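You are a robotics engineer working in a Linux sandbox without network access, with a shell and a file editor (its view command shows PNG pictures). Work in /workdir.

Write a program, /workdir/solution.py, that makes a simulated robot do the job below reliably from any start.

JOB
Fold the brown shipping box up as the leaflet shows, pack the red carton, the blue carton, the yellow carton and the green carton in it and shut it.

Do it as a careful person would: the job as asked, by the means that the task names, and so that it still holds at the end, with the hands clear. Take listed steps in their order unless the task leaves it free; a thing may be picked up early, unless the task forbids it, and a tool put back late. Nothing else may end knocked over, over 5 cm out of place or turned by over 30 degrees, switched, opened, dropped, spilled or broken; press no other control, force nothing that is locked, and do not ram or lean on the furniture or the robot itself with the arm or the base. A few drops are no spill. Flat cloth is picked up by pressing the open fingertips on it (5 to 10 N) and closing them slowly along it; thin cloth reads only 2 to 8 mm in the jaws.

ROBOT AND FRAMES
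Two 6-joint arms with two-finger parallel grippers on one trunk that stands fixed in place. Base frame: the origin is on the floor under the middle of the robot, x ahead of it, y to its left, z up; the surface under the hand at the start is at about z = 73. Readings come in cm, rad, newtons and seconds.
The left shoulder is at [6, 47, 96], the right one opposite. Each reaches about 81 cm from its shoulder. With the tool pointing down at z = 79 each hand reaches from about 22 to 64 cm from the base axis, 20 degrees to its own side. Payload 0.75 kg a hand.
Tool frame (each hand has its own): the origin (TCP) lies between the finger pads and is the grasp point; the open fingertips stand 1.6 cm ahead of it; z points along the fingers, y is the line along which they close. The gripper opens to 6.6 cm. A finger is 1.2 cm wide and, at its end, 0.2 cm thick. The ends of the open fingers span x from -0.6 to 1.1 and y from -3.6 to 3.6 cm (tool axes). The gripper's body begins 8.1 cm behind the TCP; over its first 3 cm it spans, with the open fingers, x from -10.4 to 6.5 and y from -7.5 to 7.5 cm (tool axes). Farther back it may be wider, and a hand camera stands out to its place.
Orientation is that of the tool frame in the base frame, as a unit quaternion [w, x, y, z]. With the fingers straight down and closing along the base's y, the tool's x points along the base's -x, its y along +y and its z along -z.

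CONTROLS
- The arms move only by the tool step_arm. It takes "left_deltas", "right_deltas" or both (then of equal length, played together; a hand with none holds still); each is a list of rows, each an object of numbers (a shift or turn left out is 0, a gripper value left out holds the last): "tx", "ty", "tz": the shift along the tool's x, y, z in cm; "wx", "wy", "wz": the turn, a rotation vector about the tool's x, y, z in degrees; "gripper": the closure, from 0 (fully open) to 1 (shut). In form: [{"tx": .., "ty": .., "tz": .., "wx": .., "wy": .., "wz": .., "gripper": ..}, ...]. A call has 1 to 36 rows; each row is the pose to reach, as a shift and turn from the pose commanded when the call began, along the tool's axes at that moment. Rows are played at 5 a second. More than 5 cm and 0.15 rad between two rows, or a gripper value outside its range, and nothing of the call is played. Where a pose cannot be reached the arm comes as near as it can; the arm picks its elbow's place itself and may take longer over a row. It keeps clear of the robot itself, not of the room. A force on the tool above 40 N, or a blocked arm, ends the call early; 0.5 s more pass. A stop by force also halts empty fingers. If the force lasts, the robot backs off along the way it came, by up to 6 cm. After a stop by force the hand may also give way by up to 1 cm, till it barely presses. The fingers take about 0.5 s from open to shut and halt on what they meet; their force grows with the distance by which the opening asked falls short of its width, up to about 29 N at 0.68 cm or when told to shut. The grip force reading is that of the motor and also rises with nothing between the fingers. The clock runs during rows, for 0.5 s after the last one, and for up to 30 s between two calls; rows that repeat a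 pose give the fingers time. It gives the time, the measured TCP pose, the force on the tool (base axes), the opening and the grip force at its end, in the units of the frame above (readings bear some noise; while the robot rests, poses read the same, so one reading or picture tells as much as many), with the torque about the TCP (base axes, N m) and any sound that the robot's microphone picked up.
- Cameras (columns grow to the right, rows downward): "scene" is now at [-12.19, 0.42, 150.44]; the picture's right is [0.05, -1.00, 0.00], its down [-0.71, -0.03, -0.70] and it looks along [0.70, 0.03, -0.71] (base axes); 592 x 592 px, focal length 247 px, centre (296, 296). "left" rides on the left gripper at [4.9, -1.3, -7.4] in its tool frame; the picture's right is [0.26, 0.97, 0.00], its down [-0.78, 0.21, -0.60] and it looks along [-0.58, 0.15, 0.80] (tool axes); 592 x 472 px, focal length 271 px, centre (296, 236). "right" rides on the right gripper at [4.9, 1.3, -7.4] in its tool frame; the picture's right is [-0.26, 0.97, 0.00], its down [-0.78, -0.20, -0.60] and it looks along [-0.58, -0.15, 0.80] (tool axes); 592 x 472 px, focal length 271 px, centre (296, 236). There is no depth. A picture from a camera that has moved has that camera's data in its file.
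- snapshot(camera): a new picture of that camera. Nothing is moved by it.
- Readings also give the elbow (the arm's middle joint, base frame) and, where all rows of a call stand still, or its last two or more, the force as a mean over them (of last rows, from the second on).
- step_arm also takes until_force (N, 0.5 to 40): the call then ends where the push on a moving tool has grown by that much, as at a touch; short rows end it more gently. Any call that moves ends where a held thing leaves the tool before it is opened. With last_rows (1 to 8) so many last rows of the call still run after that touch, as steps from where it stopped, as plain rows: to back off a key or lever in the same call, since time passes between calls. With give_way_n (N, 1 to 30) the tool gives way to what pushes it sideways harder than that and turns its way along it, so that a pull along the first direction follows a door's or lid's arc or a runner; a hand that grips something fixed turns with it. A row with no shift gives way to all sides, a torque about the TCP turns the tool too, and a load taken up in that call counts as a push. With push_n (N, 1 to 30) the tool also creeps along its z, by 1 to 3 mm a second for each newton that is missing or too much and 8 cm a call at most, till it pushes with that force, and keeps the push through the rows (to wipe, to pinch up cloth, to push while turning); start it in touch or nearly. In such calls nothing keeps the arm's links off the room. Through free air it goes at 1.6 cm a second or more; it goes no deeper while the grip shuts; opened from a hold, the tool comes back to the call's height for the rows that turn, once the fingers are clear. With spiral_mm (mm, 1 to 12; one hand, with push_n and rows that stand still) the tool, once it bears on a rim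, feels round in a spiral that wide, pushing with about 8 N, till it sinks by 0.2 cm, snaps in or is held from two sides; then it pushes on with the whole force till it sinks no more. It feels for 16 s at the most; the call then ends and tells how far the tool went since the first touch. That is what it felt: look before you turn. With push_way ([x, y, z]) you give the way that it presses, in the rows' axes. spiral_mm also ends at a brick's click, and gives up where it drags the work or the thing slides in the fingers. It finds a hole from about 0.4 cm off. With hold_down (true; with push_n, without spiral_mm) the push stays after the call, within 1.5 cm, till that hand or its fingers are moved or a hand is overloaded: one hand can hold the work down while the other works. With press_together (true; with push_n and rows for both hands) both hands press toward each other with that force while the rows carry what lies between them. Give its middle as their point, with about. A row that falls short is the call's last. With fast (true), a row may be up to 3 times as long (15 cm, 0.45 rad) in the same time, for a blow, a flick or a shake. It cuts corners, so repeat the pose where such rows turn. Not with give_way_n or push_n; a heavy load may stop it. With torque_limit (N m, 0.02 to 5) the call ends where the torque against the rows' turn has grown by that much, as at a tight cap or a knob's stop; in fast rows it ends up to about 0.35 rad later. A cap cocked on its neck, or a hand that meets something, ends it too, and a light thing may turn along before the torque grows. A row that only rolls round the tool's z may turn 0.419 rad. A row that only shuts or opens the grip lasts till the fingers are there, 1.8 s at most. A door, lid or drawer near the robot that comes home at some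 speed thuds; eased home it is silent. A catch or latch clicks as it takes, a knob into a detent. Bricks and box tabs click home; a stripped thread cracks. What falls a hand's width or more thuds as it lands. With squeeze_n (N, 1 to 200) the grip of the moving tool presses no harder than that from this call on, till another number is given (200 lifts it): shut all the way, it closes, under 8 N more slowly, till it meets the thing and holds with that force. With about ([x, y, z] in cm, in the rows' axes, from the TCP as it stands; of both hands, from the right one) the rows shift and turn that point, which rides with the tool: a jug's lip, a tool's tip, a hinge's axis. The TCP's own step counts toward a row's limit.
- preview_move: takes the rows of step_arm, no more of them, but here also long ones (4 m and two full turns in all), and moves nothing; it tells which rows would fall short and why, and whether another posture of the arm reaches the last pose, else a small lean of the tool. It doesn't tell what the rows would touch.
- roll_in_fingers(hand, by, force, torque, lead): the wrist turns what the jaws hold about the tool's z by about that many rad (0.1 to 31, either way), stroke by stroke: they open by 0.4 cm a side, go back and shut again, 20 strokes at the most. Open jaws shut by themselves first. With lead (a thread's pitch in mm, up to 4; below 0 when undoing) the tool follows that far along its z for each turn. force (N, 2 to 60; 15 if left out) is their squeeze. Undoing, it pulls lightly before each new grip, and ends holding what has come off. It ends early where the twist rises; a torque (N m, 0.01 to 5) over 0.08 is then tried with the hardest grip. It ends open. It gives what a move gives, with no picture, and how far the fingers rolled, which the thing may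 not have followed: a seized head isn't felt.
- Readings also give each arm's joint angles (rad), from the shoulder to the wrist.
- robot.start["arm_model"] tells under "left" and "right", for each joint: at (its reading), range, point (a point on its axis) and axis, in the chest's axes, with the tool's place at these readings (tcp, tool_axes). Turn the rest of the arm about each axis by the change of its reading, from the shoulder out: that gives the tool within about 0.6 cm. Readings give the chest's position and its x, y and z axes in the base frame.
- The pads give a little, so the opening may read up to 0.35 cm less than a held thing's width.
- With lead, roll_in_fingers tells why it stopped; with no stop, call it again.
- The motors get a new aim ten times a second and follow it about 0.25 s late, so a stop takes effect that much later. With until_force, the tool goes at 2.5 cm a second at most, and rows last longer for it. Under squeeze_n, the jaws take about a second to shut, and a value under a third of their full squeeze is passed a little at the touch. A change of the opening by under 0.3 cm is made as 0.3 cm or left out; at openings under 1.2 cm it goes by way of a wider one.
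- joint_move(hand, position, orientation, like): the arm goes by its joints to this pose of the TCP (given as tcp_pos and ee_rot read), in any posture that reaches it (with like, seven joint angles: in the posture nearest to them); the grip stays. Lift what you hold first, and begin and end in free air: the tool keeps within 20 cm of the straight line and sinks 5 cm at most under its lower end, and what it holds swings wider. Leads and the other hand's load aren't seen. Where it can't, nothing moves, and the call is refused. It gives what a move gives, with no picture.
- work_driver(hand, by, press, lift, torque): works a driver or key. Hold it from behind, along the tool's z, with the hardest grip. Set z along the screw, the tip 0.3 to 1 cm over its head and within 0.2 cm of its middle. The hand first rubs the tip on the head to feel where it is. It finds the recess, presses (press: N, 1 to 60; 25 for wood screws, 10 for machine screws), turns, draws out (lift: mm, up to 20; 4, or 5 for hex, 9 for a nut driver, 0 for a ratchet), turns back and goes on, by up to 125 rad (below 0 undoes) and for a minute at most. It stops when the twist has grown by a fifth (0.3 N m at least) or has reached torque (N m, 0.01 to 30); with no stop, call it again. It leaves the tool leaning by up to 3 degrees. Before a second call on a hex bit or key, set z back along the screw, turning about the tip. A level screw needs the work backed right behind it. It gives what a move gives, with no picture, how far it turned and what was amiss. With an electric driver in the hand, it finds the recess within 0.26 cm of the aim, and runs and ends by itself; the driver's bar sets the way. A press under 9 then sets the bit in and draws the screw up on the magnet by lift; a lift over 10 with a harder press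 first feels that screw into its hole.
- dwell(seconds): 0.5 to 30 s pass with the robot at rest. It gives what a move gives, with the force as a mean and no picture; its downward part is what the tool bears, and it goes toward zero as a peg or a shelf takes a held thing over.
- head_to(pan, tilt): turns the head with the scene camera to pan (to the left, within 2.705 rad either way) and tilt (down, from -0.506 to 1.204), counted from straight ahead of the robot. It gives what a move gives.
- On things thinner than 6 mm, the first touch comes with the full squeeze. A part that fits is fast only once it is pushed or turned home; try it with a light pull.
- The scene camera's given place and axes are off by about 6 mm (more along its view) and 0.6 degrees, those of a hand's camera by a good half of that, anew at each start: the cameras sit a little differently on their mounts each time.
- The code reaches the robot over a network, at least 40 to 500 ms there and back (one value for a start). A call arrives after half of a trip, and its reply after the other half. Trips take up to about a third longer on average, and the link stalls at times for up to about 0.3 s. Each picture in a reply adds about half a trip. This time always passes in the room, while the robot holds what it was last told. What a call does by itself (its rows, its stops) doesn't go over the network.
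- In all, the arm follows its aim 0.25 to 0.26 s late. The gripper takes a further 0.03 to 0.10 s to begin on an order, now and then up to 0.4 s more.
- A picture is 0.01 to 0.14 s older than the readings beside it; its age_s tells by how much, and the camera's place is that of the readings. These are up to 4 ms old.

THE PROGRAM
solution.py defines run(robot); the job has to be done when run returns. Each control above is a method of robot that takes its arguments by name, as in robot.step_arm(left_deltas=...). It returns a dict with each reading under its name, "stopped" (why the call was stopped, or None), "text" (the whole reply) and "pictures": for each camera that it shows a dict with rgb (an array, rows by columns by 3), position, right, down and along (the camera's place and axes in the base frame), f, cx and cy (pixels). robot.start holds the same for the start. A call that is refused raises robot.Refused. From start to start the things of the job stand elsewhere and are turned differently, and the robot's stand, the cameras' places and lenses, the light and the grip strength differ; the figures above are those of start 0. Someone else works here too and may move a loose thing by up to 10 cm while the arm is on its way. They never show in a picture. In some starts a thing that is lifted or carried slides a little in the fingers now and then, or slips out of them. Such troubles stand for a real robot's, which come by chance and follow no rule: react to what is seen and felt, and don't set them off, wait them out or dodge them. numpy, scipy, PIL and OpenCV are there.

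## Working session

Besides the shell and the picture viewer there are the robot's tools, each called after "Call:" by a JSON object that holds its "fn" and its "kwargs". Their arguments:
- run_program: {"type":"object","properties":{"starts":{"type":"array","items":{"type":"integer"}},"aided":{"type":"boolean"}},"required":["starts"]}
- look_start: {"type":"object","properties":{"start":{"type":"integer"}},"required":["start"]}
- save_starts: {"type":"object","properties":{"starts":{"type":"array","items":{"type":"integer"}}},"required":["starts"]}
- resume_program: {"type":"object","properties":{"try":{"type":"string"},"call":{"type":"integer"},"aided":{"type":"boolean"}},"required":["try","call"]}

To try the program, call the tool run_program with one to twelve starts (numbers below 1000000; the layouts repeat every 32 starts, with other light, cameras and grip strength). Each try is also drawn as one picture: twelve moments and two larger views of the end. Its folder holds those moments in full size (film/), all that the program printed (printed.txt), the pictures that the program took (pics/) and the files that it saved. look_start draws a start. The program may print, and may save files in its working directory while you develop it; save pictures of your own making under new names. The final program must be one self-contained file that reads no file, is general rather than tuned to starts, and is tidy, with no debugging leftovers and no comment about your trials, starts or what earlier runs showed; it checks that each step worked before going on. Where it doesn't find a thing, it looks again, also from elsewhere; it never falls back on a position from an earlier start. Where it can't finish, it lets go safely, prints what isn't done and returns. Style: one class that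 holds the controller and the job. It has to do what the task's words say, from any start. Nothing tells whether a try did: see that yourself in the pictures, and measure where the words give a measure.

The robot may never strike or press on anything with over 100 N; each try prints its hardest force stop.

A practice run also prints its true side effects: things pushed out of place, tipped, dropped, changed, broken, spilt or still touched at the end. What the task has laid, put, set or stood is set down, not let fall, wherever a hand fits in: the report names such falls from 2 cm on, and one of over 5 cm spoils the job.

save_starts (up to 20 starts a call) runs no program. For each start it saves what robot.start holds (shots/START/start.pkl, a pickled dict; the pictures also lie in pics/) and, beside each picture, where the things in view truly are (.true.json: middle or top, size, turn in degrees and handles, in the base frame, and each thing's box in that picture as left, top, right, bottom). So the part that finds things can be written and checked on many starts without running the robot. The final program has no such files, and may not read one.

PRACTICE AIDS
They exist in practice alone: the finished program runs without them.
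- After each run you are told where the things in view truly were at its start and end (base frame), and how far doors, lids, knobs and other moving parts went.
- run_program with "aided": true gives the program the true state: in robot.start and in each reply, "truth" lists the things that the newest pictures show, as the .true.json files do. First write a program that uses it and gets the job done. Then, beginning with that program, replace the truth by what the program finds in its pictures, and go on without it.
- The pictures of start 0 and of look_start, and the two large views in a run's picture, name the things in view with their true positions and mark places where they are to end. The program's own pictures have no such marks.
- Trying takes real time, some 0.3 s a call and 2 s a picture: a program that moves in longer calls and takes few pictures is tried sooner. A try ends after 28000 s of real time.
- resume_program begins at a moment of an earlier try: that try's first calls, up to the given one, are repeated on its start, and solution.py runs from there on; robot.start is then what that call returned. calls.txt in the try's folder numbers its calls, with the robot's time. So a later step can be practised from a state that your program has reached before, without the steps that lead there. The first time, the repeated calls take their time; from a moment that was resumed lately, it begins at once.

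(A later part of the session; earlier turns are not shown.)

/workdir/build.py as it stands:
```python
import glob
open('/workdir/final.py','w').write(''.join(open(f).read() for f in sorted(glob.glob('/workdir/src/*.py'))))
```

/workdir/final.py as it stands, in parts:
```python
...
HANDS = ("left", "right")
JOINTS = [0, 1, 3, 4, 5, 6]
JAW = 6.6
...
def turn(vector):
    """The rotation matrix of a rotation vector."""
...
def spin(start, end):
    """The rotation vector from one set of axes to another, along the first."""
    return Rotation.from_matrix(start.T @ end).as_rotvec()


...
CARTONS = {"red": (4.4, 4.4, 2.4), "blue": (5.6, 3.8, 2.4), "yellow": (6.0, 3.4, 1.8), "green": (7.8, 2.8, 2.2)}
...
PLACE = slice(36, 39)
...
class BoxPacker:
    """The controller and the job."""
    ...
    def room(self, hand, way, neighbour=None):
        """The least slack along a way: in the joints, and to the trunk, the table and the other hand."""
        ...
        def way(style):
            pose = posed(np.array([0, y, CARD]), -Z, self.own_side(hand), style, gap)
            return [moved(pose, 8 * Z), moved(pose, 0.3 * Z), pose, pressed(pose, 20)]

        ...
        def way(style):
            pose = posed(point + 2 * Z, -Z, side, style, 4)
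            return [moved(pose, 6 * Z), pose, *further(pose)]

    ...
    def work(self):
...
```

```bash
cd /workdir && cat src/6lid.py
```

```text
    # The lid's wings and flap

    def by_faces(self, name, along, style, angle, gap=0, aside=0, away=0, **changed):
        """Jaws astride a panel of the lid that stands at an angle, their tips close to its crease."""
        panel = PANELS[name]
        rotation, shift = panel_frames(self.angles(**changed))["lid"]
        axis, (c, s) = abs(np.cross(panel.out, Z)), cos_sin(angle)
        rising, inward = panel.out * c + Z * s, Z * c - panel.out * s
        point = [*panel.hinge, CARD / 2] + along * axis + (0.4 if gap > 4 else 0.6) * rising - (gap / 2 - aside) * inward
        pose = posed(shift + rotation @ point, -rotation @ rising, rotation @ axis, style, gap)
        return moved(pose, -away * pose.tool[:, 2])

    def lift_lid(self):
        """Creases the back wall, so that the lid stays off the table."""
        self.hold_front(LID_SPOT)
        self.survey(self.rear, y=14)
        self.fork_up(self.rear, np.array([0, HALF_WIDTH, CARD / 2]), 24.05, -8.3, 6, 2, 90, 25)
        self.expect("back", 26)
        self.expect("lid", 1, 3)

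    def fold_in_air(self, name):
        """Folds a wing or the flap of the raised lid by its faces."""
        def wing(style):
            at, start = partial(self.by_faces, name, 2.5, style), self.angle(name) + 40
            return [at(start, 4.6, 0.3, 5), at(start, 4.6, 0.3), *map(at, np.linspace(start, 133, 6)), at(133), at(108),
                    at(85), at(85, 2.5, 1.2), at(85, 2.5, 1.2, 6)]

        def flap(style):
            def at(slope, *rest):
                return self.by_faces(name, 0, style, *rest, back=slope, lid=0)

            slope, start = self.angle("back") + self.angle("lid"), self.angle(name) + 42
            return [at(slope, start, 4.6, 0.3, 5), at(slope, start, 4.6, 0.3), at(slope, start),
                    *(at(*pair) for pair in ((8, 70), (3, 100), (2, 141), (2, 141), (15, 110), (28, 68))),
                    at(28, 68, 3, 1.5), at(28, 68, 3, 1.5, 6)]

        if self.angle("back") + self.angle("lid") < 16:
            self.lift_lid()
        self.hold_front(FOLD_SPOTS[name])
        self.survey(self.rear, "back", y=14)
        way, options = (flap, styles(0, 15, 30, -15)) if name == "flap" else (wing, styles(30, 40, 20))
        poses = way(self.approach(self.rear, way, options))
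        self.go(self.rear, *poses[:2])
        self.go(self.rear, poses[2], poses[2], step=0.5)
        self.expect(name, 70)
        self.go(self.rear, *poses[3:-1], step=1.2, swing=0.08)
        self.go(self.rear, poses[-1])
        self.survey(self.rear, "back", name, y=18)

    def overfold_wing(self, name):
        """Bites a wing flat onto the lid, after which it leans inward enough to pass the side wall."""
        self.hold_front(PACK_SPOT)
        self.bite(self.rear, name, 0, WING, 166)
        self.expect(name, 98)
        self.expect("back", 0, 2)
        self.expect("lid", 0, 2)
        self.survey(self.rear, "back", name, y=18)

    # The cartons

    def carton_grip(self, name, place, option, up=0, gap=0):
        """The grip on a carton that lies at a place in the base frame."""
        lean, flip, quarter = option
        side = about(Z, place[2] + quarter)[:, 0]
        point = np.array([*place[:2], TABLE + CARTONS[name][2] / 3 + 0.1 + up])
        return self.to_box(posed(point, -Z, side, (lean, flip), gap))

    def move_carton(self, name, goal, floor=0, via=None):
        """Carries a carton low to a place in the base frame, over a wall from a place next to it, and sets it down."""
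        length, width, _ = CARTONS[name]
        hand, gap = HANDS[int(self.cartons[name][1] < 0)], min(JAW, width + 2.2)

        def way(option):
            start, end = (partial(self.carton_grip, name, place, option[:3])
                          for place in (self.cartons[name], goal + [0, 0, option[2] * (option[3] - 1) + option[4]]))
            crossing = [self.carton_grip(name, [*via, goal[2] + option[2] * (option[3] - 1) + option[4]], option[:3], up)
                        for up in (4.6, 6.3)] if via is not None else []
            return [start(9, gap), start(0, gap), start(), start(4.6), *crossing, end(6.3 if crossing else 4.6),
                    end(floor - 0.1), end(floor - 0.1, width + 0.9), end(8, width + 0.9)]

        options = [(lean, flip, quarter, 0, half) for lean in (0, 14, -14, 26, -26, 36, -36) for flip in (1, -1)
                   for quarter in ((0, 90) if length == width else (0,)) for half in (0, 180)]
        self.travel(hand, way(self.choose(hand, way, options))[0])
        before = self.cartons[name]
        if not self.note_cartons(self.snap(hand), [name], 0.6) or np.linalg.norm((self.cartons[name] - before)[:2]) > 4:
            self.park(hand)
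            return self.find_cartons([name])
        poses = way(self.choose(hand, way, options))
        self.travel(hand, poses[0])
        self.go(hand, poses[1])
        self.go(hand, poses[2], squeeze_n=16)
        for stretch in (poses[3:4], poses[4:-3]):
            if abs(self.width(hand) - width) > 0.6:
                break
            self.go(hand, *stretch, step=1.8)
        if abs(self.width(hand) - width) < 0.6:
            self.go(hand, poses[-3], step=1)
            self.go(hand, poses[-2], squeeze_n=200)
            self.go(hand, poses[-1])
            self.cartons[name] = goal
            if self.note_cartons(self.snap(hand), [name], 0.55):
                return self.park(hand)
        self.let_go(hand)
        self.find_cartons([name])

    def in_the_way(self, place, margin=0):
        return place[0] < 63 + margin and -44 - margin < self.mirror * place[1] < 34 + margin

    def free_place(self, name):
        """The nearest bit of bare table out of the way, within reach of the hand on a carton's side."""
        shots, here = [self.snap("scene")], self.cartons[name]
        hand, left = HANDS[int(here[1] < 0)], np.sign(here[1])
        target = self.to_box(Pose(np.array([40, 44 * left, TABLE]), np.eye(3))).tip
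        self.take_view(hand, target, target + 36 * Z, (X, -X))
        shots.append(self.snap(hand))
        self.note_cartons(shots[-1], CARTONS)
        ring = np.array([[radius * c, radius * s, 0] for radius in (2, 5, 7) for c, s in map(cos_sin, range(0, 360, 30))])

        def cost(place):
            bare = max(np.mean(self.sample(shot.card, self.view(shot, self.state).project(ring + [*place, TABLE]),
                                           np.zeros((len(ring), 2)), np.zeros(1)) < -0.4) for shot in shots)
            crowd = min(np.linalg.norm(other[:2] - place) for key, other in self.cartons.items() if key != name)
            return np.linalg.norm(place - here[:2]) + 200 * (1 - bare) + 20 * max(0, 12 - crowd)

        places = [np.array([x, y * left]) for x in range(32, 53, 2) for y in range(36, 56, 2)]
        return np.array([*min((place for place in places if not self.in_the_way(place, 1.5)), key=cost), here[2]])

    def make_room(self):
        """Moves the cartons out of the area that the folding needs."""
        self.find_cartons(CARTONS)
        for name in sorted(CARTONS, key=lambda name: -abs(self.cartons[name][1])):
            self.until(f"moving the {name} carton aside", lambda: not self.in_the_way(self.cartons[name]),
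                       lambda: self.move_carton(name, self.free_place(name)))

    def is_packed(self, name):
        """Whether the carton lies in the box, clear of the wings and the flap."""
        (origin, axes), (length, width, _), (x, y, yaw) = self.box_frame(), CARTONS[name], self.cartons[name]
        corners = prism(whole([(length / 2, -width / 2), (length / 2, width / 2)]), 0) @ about(Z, yaw).T
        return (abs((corners + [x, y, TABLE] - origin) @ axes)[:, :2] < (8.2, 6.2)).all()

    def pack(self):
        def step():
            self.bring(PACK_SPOT, 2)
            self.let_go(*HANDS)
            self.observe("scene")
            origin, axes = self.box_frame()
            x, left = SLOTS[name]
            row = -self.mirror * left
            slot, outside = origin + axes @ [x, 2.8 * row, 0], np.array([x, 13 * row, 0])
            self.move_carton(name, np.array([*slot[:2], bearing(*axes[:2, 0])]), CARD, (origin + axes @ outside)[:2])

        self.let_go(*HANDS)
        self.find_cartons(CARTONS)
        for name in CARTONS:
            self.until(f"packing the {name} carton", partial(self.is_packed, name), step)

    # Shutting

    def on_lid(self, panel, y, z, **angles):
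        rotation, shift = panel_frames(self.angles(**angles))[panel]
        return rotation @ [0, y, z] + shift

    def stand_lid_up(self):
        """Sweeps the lid over the box with a fingertip, which creases it, and lets it spring back upright."""
        def finger(style, back, lid, reach):
            point = self.on_lid("lid", 12.95 + reach, -0.5, back=back, lid=lid)
            under = np.array([0, -0.52, -2.04]) * (reach == LID)
            return posed(point + under, np.array([0, -0.67, -0.74]), X, style, 0)

        def sweep(style):
            poses = [finger(style, *station) for station in (
                (10, 0, LID), (30, 0, LID), (50, 0, LID), (68, 0, LID), (80, 10, 11), (88, 20, 8), (90, 35, 7),
                (90, 48, 7), (90, 58, 7), (90, 66, 7))]
            return [moved(poses[0], 3 * Y + 6 * Z), moved(poses[0], 3 * Y + Z), *poses]

        def hold(style):
            pose = posed(np.array([0, -7.8 + 0.55, 5.1]), -Z, -Y, style, 5)
            return [moved(pose, 4 * Z - 2 * Y), moved(pose, 0.5 * Z), pose, pressed(pose, 20)]

        self.hold_front(PACK_SPOT)
        self.survey(self.rear, "back", y=14)
        style = self.approach(self.rear, sweep, styles(0, 15, -15))
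        poses, grip = sweep(style), self.aimed(self.fore)
        self.go(self.fore, pressed(grip, 0), swung(pressed(grip, 3), -8.3 * Y, X, 8), swing=0.03)
        self.go(self.rear, *poses[1:3])
        self.move({self.fore: [pressed(grip, 0), grip], self.rear: poses[3:4]}, swing=0.03)
        self.expect("back", 28, 2)
        self.let_go(self.fore)
        self.go(self.fore, *hold(self.approach(self.fore, hold, styles(45, 38, 30), 0.15)), step=1)
        self.go(self.rear, *poses[4:], step=1)
        self.expect("back", 50)
        self.expect("lid", 36)
        self.go(self.rear, *poses[-2:5:-1], finger(style, 60, 30, 11), finger(style, 45, 25, 13), step=1.2)
        self.go(self.rear, moved(self.aimed(self.rear), 5 * Y + 2 * Z))
        self.let_go(*HANDS)
        self.survey_lid()

    def survey_lid(self):
        """Measures the back wall and the lid from the side."""
        self.loosen(PLACE, (0.6, 0.6, 2))
        self.observe("scene", "back", "lid")
        self.take_view(self.fore, np.array([0, 5, 6]), np.array([14, -14, 30]), (X - Y, -Y, X))
        if not self.observe(self.fore, "back", "lid"):
            raise RuntimeError("the lid is not seen")
        self.park(self.fore)

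    def tuck_lid(self):
        """The fore hand takes the lid's front corner in its jaws, draws it down and tucks the flap in."""
        def corner(style, back, lid, behind, tilt, gap=JAW, down=0):
            c, s = cos_sin(tilt)
            point = self.on_lid("lid", 28.25 - behind, 0, back=back, lid=lid)
            return posed(point - (Y * c + Z * s) * gap / 2, Y * s - Z * c, X, style, gap, -down * Z)

        def tucking(style, lid, flap, reach=2.3, off=0.0):
            angles = {"back": 90, "lid": lid, "flap": flap}
            across = self.on_lid("lid", 24.25, 0, **angles) - self.on_lid("flap", 28.25 + reach, -off, **angles)
            pose = corner(style, 90, lid, 4, bearing(*across[1:]), min(JAW, np.linalg.norm(across)))
            return pose._replace(push=max(0, flap - 71) / 12 * Y)

        def way(style):
            back, lid = self.angle("back"), self.angle("lid")
            start = moved(corner(style, back, lid, 2, 0), 1.2 * Y)
            return [moved(start, 5 * Z), start,
                    *(moved(corner(style, *station), -lead * Y) for *station, lead in (
                        (65, 42, 2.3, 0, 0), (78, 50, 2.8, 0, 0.3), (87, 58, 3.4, 3, 0.6), (90, 66, 4, 8, 0.6))),
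                    tucking(style, 70, 112), tucking(style, 80, 112)]

        def backstop(style, off=0, up=0, force=0):
            return posed(np.array([0, 8.3 + 0.8 + off, 3.2 + up]), -Z, Y, style, 5, -force * Y)

        self.bring(SHUT_SPOT, 1.5)
        self.let_go(*HANDS)
        style = self.approach(self.fore, way, styles(0, 12))
        self.go(self.fore, *way(style)[:-2], step=1.2)
        self.expect("back", 86)
        self.expect("lid", 68)
        behind = partial(backstop, self.choose(self.rear, lambda style: [backstop(style, 3, 4), backstop(style)],
                                               styles(45, 55, 25), 0.15))
        self.travel(self.rear, behind(3, 4))
        self.go(self.rear, behind(1), behind(), step=0.8)
        self.go(self.fore, tucking(style, 69, 71, 2.8, 0.3), step=0.6)
        flaps = 85, 100, 112
        self.move({self.fore: [tucking(style, 70, flap) for flap in flaps],
                   self.rear: [behind(force=(flap - 71) / 12) for flap in flaps]}, step=0.3, swing=0.04)
        self.go(self.fore, tucking(style, 75, 112), tucking(style, 80, 112), step=0.4)
        self.move({self.fore: [corner(style, 90, 80, 4, 12, JAW, 3)], self.rear: [behind()]}, step=0.5)
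        self.go(self.fore, corner(style, 90, 85, 4, 6, JAW, 5), *[corner(style, 90, 90, 4, 3, JAW, 12)] * 4, step=0.5)
        self.move({self.fore: [corner(style, 90, 90, 4, 3), moved(corner(style, 90, 90, 4, 3), 6 * Z)],
                   self.rear: [behind(3, 4)]}, step=0.8)
        for name in ("back", "lid", "flap"):
            self.expect(name, 89, 3)
        self.let_go(*HANDS)
        self.wait(3)
        self.survey_lid()

    # The job

    def fold_side_walls(self):
        self.raise_side_wall("near wall", FLAT_SPOT, self.start_near_wall)
        self.raise_side_wall("far wall", WALL_SPOT, self.start_far_wall)

    def fold_ears(self):
        for name in ("near front ear", "far front ear", "near back ear", "far back ear"):
            self.until(f"folding the {name}", lambda: self.angle(name) > 70, partial(self.twist_ear, name), name)

    def fold_lid_panels(self):
        for name in FOLD_SPOTS:
            self.until(f"folding the {name}", lambda: self.angle(name) > 50, partial(self.fold_in_air, name),
                       "back", name)
        for name in ("near wing", "far wing"):
            self.until(f"bending the {name} in", lambda: self.angle(name) > 86, partial(self.overfold_wing, name),
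                       "back", name)

    def shut(self):
        def slope():
            return self.angle("back") + self.angle("lid")

        self.until("shutting the lid", lambda: slope() > 174,
                   lambda: self.stand_lid_up() if slope() < 65 else self.tuck_lid(), "back", "lid", tries=6)

    def stages(self):
        return [("finding the box", self.calibrate), ("making room", self.make_room),
                ("raising the side walls", self.fold_side_walls), ("folding the ears in", self.fold_ears),
                ("rolling the front wall", self.close_front), ("folding the wings and the flap", self.fold_lid_panels),
                ("packing the cartons", self.pack), ("shutting the lid", self.shut)]

    def work(self):
        stages = self.stages()
        try:
            while stages:
                stages[0][1]()
                stages.pop(0)
            print("The box is folded, packed and shut.")
        except RuntimeError as trouble:
            print(f"Stopped, as {trouble}. Not done: {', '.join(name for name, _ in stages)}.")
        for hand in HANDS:
            try:
                self.let_go(hand)
            except RuntimeError as trouble:
                print(f"The {hand} hand could not be cleared away: {trouble}.")


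def run(robot):
    BoxPacker(robot).work()
```

```bash
cd /workdir && cat dev.py; cat dry.py; cat v6.py; cat solution.py; ls runs | tail -5; ls runs/073_start0 runs/073_start0/pics | head -30
```

```text
STATE=('sent','aim','slip','gap','motor','push')
import copy, pickle, numpy as np
from core import *
np.set_printoptions(precision=2,suppress=True,linewidth=170)
SHORT={'right side':'sR','left side':'sL','right front ear':'feR','left front ear':'feL','right back ear':'beR','left back ear':'beL','front wall':'fw','wall top':'wt','inner wall':'iw','back wall':'bw','lid':'lid','lid flap':'flap','right lid wing':'wR','left lid wing':'wL'}
class DevMix:
    n=0; verbose=True
    def dev_init(s):
        s.log=[]; s.truth={}; s.take(s.robot.start); s.out=[]
    def restore(s,run):
        if not run or s.robot.start['time']<.1: return
        old=[o for o in pickle.load(open(f'/workdir/runs/{run}/out.pkl','rb')) if o['time']<=s.robot.start['time']+.01]
        for k,v in old[-1]['state'].items(): setattr(s,k,v)
        s.out=old
        s.n=max(int(l.split()[0]) for l in open(f'/workdir/runs/{run}/calls.txt') if l[0].isdigit() and float(l.split()[1])<=s.robot.start['time']+.06)
    def take(s,r):
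        s.truth={}
        for t in r.get('truth',[]) or []:
            s.truth[t['name'].replace('brown shipping box','').strip() or 'box']=t
    def tstr(s):
        b=s.truth.get('box')
        return (f"{b['centre']} {b['yaw']} t{b['tilt']} " if b else '')+' '.join(f"{v}={s.truth[k]['now']:.0f}" for k,v in SHORT.items() if k in s.truth and abs(s.truth[k]['now'])>=1)
    def after_call(s,rows):
        s.n+=1; r=s.reading; s.take(r)
        odd=[l for l in r['text'].split('\n') if not l.startswith(('time','left_','right_','chest','head','left joints','right joints','truth','stops so far','stopped in'))]
        if odd or r['stopped']: print('  !!',s.n,(r['stopped'] or '')[:90],odd)
        s.out.append(dict(time=r['time'],state=copy.deepcopy({k:getattr(s,k) for k in STATE}),n=s.n,stopped=r['stopped'],truth=s.truth,**{h:dict(cmd=s.motor[h].copy(),q=s.joints(h),F=s.force(h),T=np.array(r[h+'_ft_torque']),w=s.width(h),ff=r[h+'_finger_force']) for h in HANDS}))
        if s.verbose:
            o=f"#{s.n}"
            for h in rows:
                p,R=s.pose(h); c,C=s.aimed(h)
                o+=f" {h[0].upper()}{s.B.T@(p-s.c)} e{s.B.T@(p-c)} F{(s.B.T@s.force(h)).round(0)} w{s.width(h):.1f}/{r[h+'_finger_force']:.0f}"
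            print(o,'|',s.tstr())
    def snap(s,c,tag=''):
        r=s.robot.snapshot(camera=c); s.n+=1; s.take(r)
        s.log.append(dict(n=s.n,cam=c,tag=tag,pic=r['pictures'][c],r={k:v for k,v in s.reading.items() if k not in('pictures','text','arm_model')},truth=s.truth))
        if s.verbose: print(f'#{s.n} snap',c,tag,s.tstr())
        return r['pictures'][c]
    def why(s,hand,poses,other):
        out=[]; q=s.solve(hand,*poses[0][:2])[1]; tree=cKDTree(other)
        for (p0,r0,*_),(p1,r1,gap,*_) in zip(poses[:1]+poses,poses):
            spin=rotvec(r0.T@r1)
            for u in np.linspace(0,1,6)[1:]: q,e=s.inverse(hand,p0+u*(p1-p0),r0@turn(u*spin),q)
            pts=hull(*s.forward(hand,q-s.offset[hand]),gap); lo,hi=s.limits(hand); m=np.minimum(q-lo,hi-q); j=m.argmin()
            out.append(f"j{j}={m[j]:.2f}{'!' if e>.05 else ''} b{np.maximum(pts[:,0]-18,pts[:,2]-83.2).min():.1f} h{tree.query(pts)[0].min():.1f}")
        return ' | '.join(out)
    def save(s): pickle.dump(s.log,open('log.pkl','wb')); pickle.dump(s.out,open('out.pkl','wb'))
    def from_truth(s):
        b=s.truth['box']; s.B=rot(Z,b['yaw']); s.c=np.array([*b['centre'][:2],73.])
    def W(s,*p): return s.c+s.B@np.array(p,float)
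class Dev(DevMix,Core):
    def __init__(s,robot):
        if 'arm_model' not in robot.start: robot.start['arm_model']=pickle.load(open('/workdir/shots/0/start.pkl','rb'))['arm_model']
        Core.__init__(s,robot); s.dev_init()
CAL0={'left':np.radians([1.22,0.7,-0.68,-4.81,1.65,-4.27]),'right':np.radians([-1.29,0.18,-0.91,3.15,1.67,-2.62])}
MOUNT={'left':(np.array([4.86,-1.28,-7.41]),np.array([[.26,.97,0],[-.78,.21,-.6],[-.58,.15,.8]]).T),'right':(np.array([4.86,1.29,-7.33]),np.array([[-.26,.97,0],[-.78,-.2,-.6],[-.58,-.15,.8]]).T)}
def look_pose(h,cam,target,down=-Z):
    t,M=MOUNT[h]; u,_,v=np.linalg.svd(M); M=u@v
    C=frame(np.asarray(target,float)-cam,down); R=C@M.T
    return np.asarray(cam)-R@t+TIP*R[:,2],R
import pickle; from job import *
from kin import Fake
class Dry(Job):
    def __init__(s,c,yaw,**ang):
        Job.__init__(s,Fake()); s.c=np.array([*c,73.]); s.yaw=yaw; s.B=rot(Z,yaw); s.ang.update(ang); s.truth={}
    def play(s,rows,**k):
        for h,w in rows.items(): s.aim[h],s.gap[h],s.push[h]=w[-1]
        s.n+=1; return True
    def joints(s,h): return s.aim[h] if hasattr(s,'aim') else Job.joints(s,h)
    def snap(s,*a): pass
    def sense(s,*a): pass
    def wait(s,t): pass
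    def put(s,c,yaw): s.c=np.array([*c,73.]); s.yaw=yaw; s.B=rot(Z,yaw)
import pickle,json,time,sys,numpy as np
from final import *
np.set_printoptions(precision=2,suppress=True,linewidth=190)
class R:
    def __init__(s,n): s.start=pickle.load(open(f'/workdir/shots/{n}/start.pkl','rb'))
def begin(d):
    P=d.robot.start['pictures']; sh=d.develop('scene',P['scene']); res=[]
    for m in (1,-1):
        d.mirror=m; d.state[PLACE]=42,0,180; res.append((*d.search(sh,d.state,28,range(-88,89,4)),m))
    sc,g,d.mirror=max(res,key=lambda r:r[0]); d.state=g; f=d.match_box(sh,g); d.accept(f); o=f'{[int(r[0]) for r in res]} m{d.mirror} {f.support}/{f.conflict}'
    return o
def err(d,b):
    x,y,yaw=d.state[PLACE]; return np.array([x-b['centre'][0],d.mirror*y-b['centre'][1],((yaw if d.mirror>0 else 180-yaw)-b['yaw']+180)%360-180])
if __name__=='__main__':
  for s in range(32):
    d=BoxPacker(R(s)); b=json.load(open(f'shots/{s}/pics/000_scene.true.json'))['things'][0]; t=time.time()
    o=begin(d)+f' {err(d,b)}'
    for h in HANDS:
        p=d.robot.start['pictures'][h]; d.match_fingers(d.develop(h,p)); sh=d.develop(h,p)
        f=d.match_box(sh,d.search(sh,d.state,9,range(-12,13,3))[1]); o+=f' | {d.state[MOUNT[h]][:3]} {f.support}/{f.conflict}'; d.accept(f)
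    print(s,o,err(d,b),f'{time.time()-t:.1f}s')
import sys; sys.path.insert(0,'/workdir')
from job2 import *
def run(robot):
    d=Job2(robot,'072_start0'); h='left'; r='right'
    def fine(): print('     ',{v:d.truth[k]['now'] for k,v in SHORT.items() if k in d.truth and v in('sR','sL','fw','wt','iw')})
    try:
        d.upd(); p,R=d.aimed(h); d.go(h,p+7*Z); q,R=d.aimed(r); d.move({r:[(q,R),(q-12*R[:,2],R)]}); d.park(r); d.sense(); fine(); d.verbose=True
        at=lambda f,z,P=0:(d.W(0,-7.9,z),frame(-Z,d.B@X*f),5,-P*Z)
        f=d.best(h,lambda f:[at(f,8),at(f,5)],(1,-1))
        d.over(h,at(f,8),z=82); d.move({h:[at(f,5.6)]},step=.8)
        for P in (5,10,15,20,26): d.move({h:[at(f,5.15,P)]*2}); fine()
        d.move({h:[at(f,5.5),at(f,9)]}); d.sense(); fine(); d.wait(20); d.sense(); fine()
    finally: d.save()
069_start0
070_start0
071_start0
072_start0
073_start0
runs/073_start0:
calls.txt
film
film.png
log.pkl
out.pkl
pics
printed.txt
solution.py

runs/073_start0/pics:
347_left.json
347_left.png
352_scene.json
352_scene.png
361_scene.json
361_scene.png
363_scene.json
363_scene.png
```

```bash
cd /workdir && python3 - <<'E'
import pickle,json
s=pickle.load(open('shots/0/start.pkl','rb'))
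print({k:(v if k not in('pictures','text','arm_model') else '...') for k,v in s.items()})
print(s['pictures']['left'].keys())
print(json.dumps(json.load(open('shots/0/pics/000_scene.true.json')))[:3500])
o=pickle.load(open('runs/073_start0/out.pkl','rb'))
print(o[-1]['truth'].keys()); print(o[-1]['truth']['box'])
E
head -5 runs/073_start0/calls.txt; tail -5 runs/073_start0/calls.txt; cat runs/073_start0/printed.txt | tail -30
```

```text
{'stopped': None, 'text': '...', 'time': 0.0, 'left_tcp_pos': [37.93, 17.62, 98.83], 'left_ee_rot': [-0.004, 0.001, 1.0, 0.004], 'left_contact_force': [-0.2, -0.9, 0.4], 'left_ft_torque': [-0.03, 0.01, -0.03], 'left_gripper_width': 6.59, 'left_finger_force': 0.0, 'left_joint angles': [0.744, 0.276, 0.0, 1.443, 0.002, 1.433, 0.742], 'left_elbow': [16.2, 37.6, 123.21], 'right_tcp_pos': [38.96, -15.14, 96.6], 'right_ee_rot': [-0.003, 0.0, 1.0, -0.005], 'right_contact_force': [0.1, -0.2, 0.5], 'right_ft_torque': [0.01, 0.01, 0.01], 'right_gripper_width': 6.59, 'right_finger_force': 0.0, 'right_joint angles': [0.77, 0.375, 0.0, 1.368, -0.002, 1.412, 0.768], 'right_elbow': [17.91, -35.5, 121.71], 'chest position': [0.01, -0.0, 96.0], 'chest axes': [[1.0, 0.0, 0.0], [0.0, 1.0, 0.0], [0.0, 0.0, 1.0]], 'head pan, tilt': [0.049, 0.791], 'pictures': '...', 'arm_model': '...'}
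dict_keys(['position', 'right', 'down', 'along', 'f', 'cx', 'cy', 'age_s', 'rgb'])
{"time_s": 0.0, "things": [{"name": "brown shipping box", "centre": [43.1, 3.1, 73.1], "size": [19.3, 16.3, 0.3], "yaw": 161.0, "tilt": 0, "foot_top_z": [73.0, 73.3], "box": [264, 316, 324, 369]}, {"name": "red carton", "centre": [51.0, 33.5, 74.2], "size": [4.4, 4.4, 2.4], "yaw": -124.0, "tilt": 0, "foot_top_z": [73.0, 75.4], "box": [213, 312, 229, 327]}, {"name": "brown shipping box inside", "top": [43.1, 3.0, 73.3], "size": [16.6, 12.6], "yaw": 161.0}, {"name": "blue carton", "centre": [40.9, 43.4, 74.2], "size": [5.6, 3.8, 2.4], "yaw": 110.0, "tilt": 0, "foot_top_z": [73.0, 75.4], "box": [179, 331, 196, 346]}, {"name": "yellow carton", "centre": [37.6, -35.3, 73.9], "size": [6.0, 3.4, 1.8], "yaw": 110.0, "tilt": 0, "foot_top_z": [73.0, 74.8], "box": [392, 350, 413, 364]}, {"name": "green carton", "centre": [61.9, -40.6, 74.1], "size": [7.8, 2.8, 2.2], "yaw": -74.0, "tilt": 0, "foot_top_z": [73.0, 75.2], "box": [390, 302, 411, 313]}, {"name": "brown shipping box lid", "centre": [36.3, -16.4, 73.1], "moves": "turns", "axis": [-0.94, 0.33, 0.0], "pivot": [38.8, -9.1, 73.1], "now": 0.0, "shut_open": [90.0, 0.0], "box": [321, 333, 375, 390]}, {"name": "brown shipping box back wall", "centre": [39.6, -6.9, 73.1], "moves": "turns", "axis": [-0.94, 0.33, 0.0], "pivot": [40.4, -4.6, 73.1], "now": -0.0, "shut_open": [90.0, 0.0], "box": [307, 328, 336, 374]}, {"name": "brown shipping box left lid wing", "centre": [46.6, -20.3, 73.1], "handles": [[47.6, -21.8, 73.1]], "moves": "turns", "axis": [-0.33, -0.94, 0.0], "pivot": [45.0, -19.4, 73.1], "now": 0.0, "shut_open": [90.0, 0.0], "box": [337, 329, 373, 344]}, {"name": "brown shipping box right front ear", "centre": [35.3, 17.2, 73.1], "handles":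 [[36.4, 19.2, 73.1]], "moves": "turns", "axis": [0.94, -0.33, 0.0], "pivot": [34.3, 14.5, 73.1], "now": -0.0, "shut_open": [90.0, 0.0], "box": [246, 349, 265, 364]}, {"name": "brown shipping box lid flap", "centre": [33.1, -25.4, 73.1], "handles": [[32.7, -26.6, 73.1]], "moves": "turns", "axis": [-0.94, 0.33, 0.0], "pivot": [33.8, -23.6, 73.1], "now": 0.0, "shut_open": [90.0, 0.0], "box": [366, 347, 385, 390]}, {"name": "brown shipping box left back ear", "centre": [51.0, -10.8, 73.1], "handles": [[49.4, -12.4, 73.1]], "moves": "turns", "axis": [-0.94, 0.33, 0.0], "pivot": [52.0, -8.3, 73.1], "now": 0.0, "shut_open": [90.0, 0.0], "box": [323, 320, 339, 332]}, {"name": "brown shipping box right lid wing", "centre": [25.8, -13.0, 73.1], "handles": [[24.1, -13.6, 73.1]], "moves": "turns", "axis": [0.33, 0.94, 0.0], "pivot": [27.6, -13.3, 73.1], "now": 0.0, "shut_open": [90.0, 0.0], "box": [322, 374, 363, 398]}, {"name": "brown shipping box wall top", "centre": [47.5, 15.7, 73.1], "moves": "turns", "axis": [0.94, -0.33, 0.0], "pivot": [47.4, 15.3, 73.1], "now": -0.0, "shut_open": [90.0, 0.0], "box": [252, 313, 275, 349]}, {"name": "brown shipping box front wall", "centre": [46.6, 13.1, 73.1], "moves": "turns", "axis": [0.94, -0.33, 0.0], "pivot": [45.8, 10.8, 73.1], "now": -0.0, "shut_open": [90.0, 0.0], "box": [252, 313, 286, 354]}, {"name": "brown shipping box inner wall", "centre": [48.4, 18.2, 73.1], "handles": [[48.9, 19.7, 73.1]], "moves": "turns", "axis": [0.94, -0.33, 0.0], "pivot": [47.6, 16.0, 73.1], "now": -0.0, "shut_open": [90.0, 0.0], "box": [241, 310, 273, 348]}]}
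dict_keys(['box', 'red carton', 'inside', 'blue carton', 'yellow carton', 'green carton', 'wall top', 'inner wall', 'front wall', 'left side', 'right side', 'left back ear', 'right back ear', 'back wall', 'lid flap', 'right lid wing'])
{'name': 'brown shipping box', 'centre': [38.5, 2.3, 73.2], 'size': [19.3, 16.3, 0.3], 'yaw': 178.0, 'tilt': 0, 'foot_top_z': [73.0, 73.3]}
1 3.8 s step_arm
2 7.7 s step_arm
3 10.1 s step_arm
4 15.4 s step_arm
5 15.7 s snapshot
305 618.0 s step_arm
306 620.4 s step_arm
307 620.8 s snapshot
308 641.8 s dwell
309 642.1 s snapshot
  !! 294  ['heard: click, click']
   sense  298 [38.6, 2.1, 73.1] 178.0 t0 sR=89 sL=90 beR=86 beL=86 fw=90 wt=81 iw=98
      {'sR': 88.9, 'sL': 89.5, 'fw': 89.5, 'wt': 81.2, 'iw': 97.9}
   option 1 [0.49]
#299 L[ 0.02 -8.06  8.86] e[ 0.02 -0.16 -0.14] F[-2.  4. -2.] w4.9/0 | [38.6, 2.1, 73.1] 178.0 t0 sR=89 sL=90 beR=86 beL=86 fw=90 wt=81 iw=98
#300 L[ 0.03 -7.87  5.83] e[0.02 0.03 0.23] F[-1. -0.  2.] w4.9/0 | [38.6, 2.1, 73.1] 178.0 t0 sR=89 sL=90 beR=86 beL=86 fw=90 wt=81 iw=98
#301 L[ 0.18 -8.04  5.05] e[ 0.18 -0.14 -0.1 ] F[-2.  2. 11.] w4.9/0 | [38.6, 2.1, 73.1] 178.0 t0 sR=89 sL=90 beR=86 beL=86 fw=90 wt=81 iw=98
      {'sR': 88.9, 'sL': 89.5, 'fw': 90.1, 'wt': 81.3, 'iw': 97.8}
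#302 L[ 0.18 -8.04  5.05] e[ 0.18 -0.14 -0.1 ] F[ 2. -3. 13.] w4.9/0 | [38.6, 2.1, 73.1] 178.0 t0 sR=89 sL=90 beR=86 beL=86 fw=90 wt=82 iw=98
      {'sR': 88.9, 'sL': 89.5, 'fw': 89.8, 'wt': 81.6, 'iw': 97.5}
#303 L[ 0.2  -8.05  5.05] e[ 0.2  -0.15 -0.1 ] F[-1.  1. 16.] w4.9/0 | [38.6, 2.1, 73.1] 178.0 t0 sR=89 sL=90 beR=86 beL=86 fw=89 wt=84 iw=95
      {'sR': 88.9, 'sL': 89.5, 'fw': 89.4, 'wt': 83.7, 'iw': 95.4}
#304 L[ 0.2  -8.05  5.05] e[ 0.2  -0.15 -0.1 ] F[-1.  0. 18.] w4.9/0 | [38.6, 2.1, 73.2] 178.0 t0 sR=89 sL=90 beR=86 beL=86 fw=89 wt=85 iw=94
      {'sR': 88.9, 'sL': 89.5, 'fw': 89.4, 'wt': 84.8, 'iw': 94.3}
#305 L[ 0.08 -8.13  5.02] e[ 0.08 -0.23 -0.13] F[-2.  1. 24.] w4.9/0 | [38.6, 2.1, 73.3] 178.0 t1 sR=89 sL=90 beR=86 beL=86 fw=89 wt=92 iw=88 bw=-1
      {'sR': 89.3, 'sL': 89.5, 'fw': 89.4, 'wt': 91.5, 'iw': 87.6}
#306 L[-0.11 -7.95  8.94] e[-0.11 -0.05 -0.06] F[ 0. -0. -3.] w4.9/0 | [38.5, 2.3, 73.2] 178.0 t0 sR=89 sL=90 beR=86 beL=86 fw=89 wt=92 iw=88
   sense  307 [38.5, 2.3, 73.2] 178.0 t0 sR=89 sL=90 beR=86 beL=86 fw=89 wt=92 iw=88
      {'sR': 89.3, 'sL': 89.5, 'fw': 89.4, 'wt': 91.5, 'iw': 87.6}
   sense  309 [38.5, 2.3, 73.2] 178.0 t0 sR=89 sL=90 beR=86 beL=86 fw=89 wt=92 iw=88
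      {'sR': 89.3, 'sL': 89.5, 'fw': 89.4, 'wt': 91.5, 'iw': 87.6}
```

```bash
cd /workdir && cat > dry2.py <<'E'
import pickle,json,sys,time,numpy as np,traceback
from final import *
import final
np.set_printoptions(precision=2,suppress=True,linewidth=190)
class Fake:
    class Refused(Exception): pass
    def __init__(s,n):
        s.start=pickle.load(open(f'/workdir/shots/{n}/start.pkl','rb')); s.r=dict(s.start); s.n=0; s.rows=0
        s.truth={t['name']:t for t in json.load(open(f'/workdir/shots/{n}/pics/000_scene.true.json'))['things']}
    def step_arm(s,**k):
        s.n+=1; d=s.d; L=set()
        for h in HANDS:
            rows=k.get(h+'_deltas')
            if not rows: continue
            L.add(len(rows)); assert len(rows)<=36
            p0,R0=d.sent[h]; lp,lR=p0,R0
            for r in rows:
                p=p0+R0@[r['tx'],r['ty'],r['tz']]; R=R0@turn(np.radians([r['wx'],r['wy'],r['wz']]))
                if np.linalg.norm(p-lp)>5 or np.linalg.norm(spin(lR,R))>.15: print('ROW TOO LONG',np.linalg.norm(p-lp),np.linalg.norm(spin(lR,R)),[f.name for f in traceback.extract_stack()[-7:]])
                lp,lR=p,R
            q=np.zeros(7); q[JOINTS]=d.aim[h]; s.r=dict(s.r); s.r[h+'_joint angles']=q
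            s.r[h+'_gripper_width']=max(s.held,JAW*(1-r['gripper']))
        assert len(L)==1,L
        s.rows+=L.pop(); s.r['stopped']=None; s.r['text']=''
        return s.r
    held=0
    def dwell(s,seconds): return s.r
class Dry(BoxPacker):
    log=None; thresh=.1
    def __init__(s,n,seed,amp=1):
        r=Fake(n); r.d=s; BoxPacker.__init__(s,r); s.rng=np.random.default_rng(seed); s.log=[]
        s.state[:12]=s.rng.uniform(-1,1,12)*np.radians([1.5,1,1.2,5,3,5]*2)*amp
        s.tc={k:np.array([*r.truth[k+' carton']['centre'][:2],r.truth[k+' carton']['yaw']]) for k in CARTONS}
    def snap(s,name): s.robot.n+=1; return SimpleNamespace(name=name)
    def develop(s,*a): return None
    def match_fingers(s,sh): pass
    def match_box(s,sh,st): return SimpleNamespace(state=st,spread=s.spread,support=100,conflict=0)
    def search(s,sh,st,*a): return 1,st.copy()
    def scan(s,sh,st,n): return st
    def find_blank(s,sh):
        b=s.robot.truth['brown shipping box']; yaw=b['yaw']%360; s.mirror=1 if 90<yaw<270 else -1
        s.state[PLACE]=b['centre'][0],s.mirror*b['centre'][1],yaw if s.mirror>0 else (180-yaw)%360
        s.fore,s.rear=HANDS[::s.mirror]; return True
    def expect(s,name,a,d=6):
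        if name.endswith('wall') and a>70: a+=4
        if name=='lid' and a>80: a=91
        BoxPacker.expect(s,name,a,d)
    def note_cartons(s,sh,names,least=0):
        for k in names:
            if k not in s.cartons: s.cartons[k]=s.tc[k]
        return set(names)
    def sample(s,im,px,*a): return -np.ones(len(px))
    def view(s,*a): return SimpleNamespace(project=lambda p:p[:,:2])
    def move_carton(s,name,*a,**k):
        s.robot.held=CARTONS[name][1]-.1
        try: return BoxPacker.move_carton(s,name,*a,**k)
        finally: s.robot.held=0
    def snap(s,name): s.robot.n+=1; return SimpleNamespace(name=name,card=None)
    def choose(s,hand,way,options,enough=.2,neighbour=None):
        who='>'.join(f.name for f in traceback.extract_stack()[-5:-1] if f.name not in('approach','step','until','<lambda>'))
        try: o=BoxPacker.choose(s,hand,way,options,enough,neighbour)
        except RuntimeError:
            print('  NO ROOM',who,hand,[round(s.room(hand,way(o),neighbour),2) for o in options][:12]); raise
        r=s.room(hand,way(o),neighbour); s.log.append((who,r))
        if r<s.thresh: print('  ',who,hand,o if not isinstance(o,Pose) else '',round(r,2))
        return o
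if __name__=='__main__':
    for n in map(int,sys.argv[2:]):
        d=Dry(n,n); d.thresh=float(sys.argv[1]); t=time.time(); d.work(); print(n,'calls',d.robot.n,'rows',d.robot.rows,f'{time.time()-t:.0f}s',d.state[:12]*57.3)
E
python3 build.py; python3 dry2.py 9 0
```

```text
   <module>>work>calibrate>take_view left  0.62
   <module>>work>calibrate>take_view left  0.45
   <module>>work>calibrate>take_view left  0.65
   <module>>work>calibrate>take_view left  0.8
   <module>>work>calibrate>take_view left  0.34
   <module>>work>calibrate>take_view left  0.65
   <module>>work>calibrate>take_view right  0.51
   <module>>work>calibrate>take_view right  0.91
   <module>>work>calibrate>take_view right  0.36
   <module>>work>calibrate>take_view right  0.86
   <module>>work>calibrate>take_view right  0.48
   <module>>work>calibrate>take_view right  0.51
   free_place>take_view right  0.48
   move_carton>move_carton right (-14, -1, 0, 0, 0) 0.2
   move_carton>move_carton right (-14, -1, 0, 0, 0) 0.2
   free_place>take_view right  0.48
   move_carton>move_carton right (0, 1, 0, 0, 0) 0.47
   move_carton>move_carton right (0, 1, 0, 0, 0) 0.47
   free_place>take_view left  0.4
   move_carton>move_carton left (0, 1, 0, 0, 0) 0.45
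   move_carton>move_carton left (0, 1, 0, 0, 0) 0.45
   drag left ((0, -9), 12) 0.3
   drag right ((0, 20), 12) 0.38
   survey>take_view left  0.57
   start_near_wall right (30, 1) 0.2
   start_near_wall>bite left (30, 42) 0.29
   start_near_wall>survey>take_view left  0.46
   bite left (12, 32) 0.21
   survey>take_view left  0.46
   bite left (24, 32) 0.23
   survey>take_view left  0.46
   carry>grip_near_wall>grip_wall right (22, 1) 0.43
   survey>take_view left  0.53
   start_far_wall>grip_near_wall>grip_wall right (22, -1) 0.15
   start_far_wall left (25, 1) 0.25
   start_far_wall>survey>take_view left  0.68
   bite left (12, 42) 0.23
   survey>take_view left  0.68
   bite left (12, 42) 0.25
   survey>take_view left  0.68
   bite left (12, 42) 0.24
   survey>take_view left  0.68
   twist_ear>hold_down right (38, 1) 0.44
   fold_ears>twist_ear left (0, -1) 0.26
   twist_ear>survey>take_view left  0.68
   fold_ears>twist_ear left (0, 1) 0.22
   twist_ear>survey>take_view left  0.68
   carry>grip_near_wall>grip_wall right (22, 1) 0.4
   survey>take_view left  0.63
   twist_ear>hold_down left (38, 1) 0.52
   fold_ears>twist_ear right (0, -1) 0.19
   twist_ear>survey>take_view right  0.36
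   fold_ears>twist_ear right (-10, 1) 0.15
   twist_ear>survey>take_view right  0.36
   carry>grip_near_wall>grip_wall right (22, 1) 0.4
   survey>take_view left  0.17
   crease_front>grip_near_wall>grip_wall right (22, 1) 0.41
   crease_front>fork_up left (0, 1) 0.28
   crease_front>survey>take_view left  0.68
   roll_front>hold_down right (38, 1) 0.39
   roll_front left (0, 1) 0.35
   roll_front>survey>take_view left  0.52
   press_front left (0, 1) 0.46
   survey>take_view left  0.52
   lift_lid>hold_front>grip_wall left (0, 1) 0.4
   fold_in_air>lift_lid>survey>take_view right  0.61
   fold_in_air>lift_lid>fork_up right (0, 1) 0.6
   fold_in_air>survey>take_view right  0.56
   fold_lid_panels>fold_in_air right (30, 1) 0.4
   fold_in_air>survey>take_view right  0.65
   fold_in_air>survey>take_view right  0.62
   fold_lid_panels>fold_in_air right (30, 1) 0.37
   fold_in_air>survey>take_view right  0.75
   fold_in_air>survey>take_view right  0.79
   fold_lid_panels>fold_in_air right (0, 1) 0.11
   fold_in_air>survey>take_view right  0.9
   overfold_wing>bite right (12, 42) 0.23
   overfold_wing>survey>take_view right  0.9
   overfold_wing>bite right (6, 42) 0.25
   overfold_wing>survey>take_view right  0.9
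   move_carton>move_carton left (0, 1, 0, 0, 0) 0.22
   move_carton>move_carton left (0, 1, 0, 0, 0) 0.22
   move_carton>move_carton left (0, 1, 0, 0, 0) 0.36
   move_carton>move_carton left (0, 1, 0, 0, 0) 0.36
   move_carton>move_carton right (36, -1, 0, 0, 0) 0.18
   move_carton>move_carton right (36, -1, 0, 0, 0) 0.18
   move_carton>move_carton right (14, 1, 0, 0, 0) 0.25
   move_carton>move_carton right (14, 1, 0, 0, 0) 0.25
   stand_lid_up>hold_front>grip_wall left (0, 1) 0.43
   stand_lid_up>survey>take_view right  0.79
   stand_lid_up right (0, 1) 0.18
   stand_lid_up left (45, 1) 0.59
   stand_lid_up>survey_lid>take_view left  0.75
   hold_front>grip_wall left (0, 1) 0.43
   survey>take_view left  0.78
   tuck_lid left (0, 1) 0.41
   shut>tuck_lid right (45, 1) 0.29
   tuck_lid>survey_lid>take_view left  0.79
The box is folded, packed and shut.
0 calls 574 rows 4599 28s [ 0.41 -0.46 -1.1  -4.84  1.88  4.13  0.32  0.46  0.1   4.35  1.9  -4.97]
```

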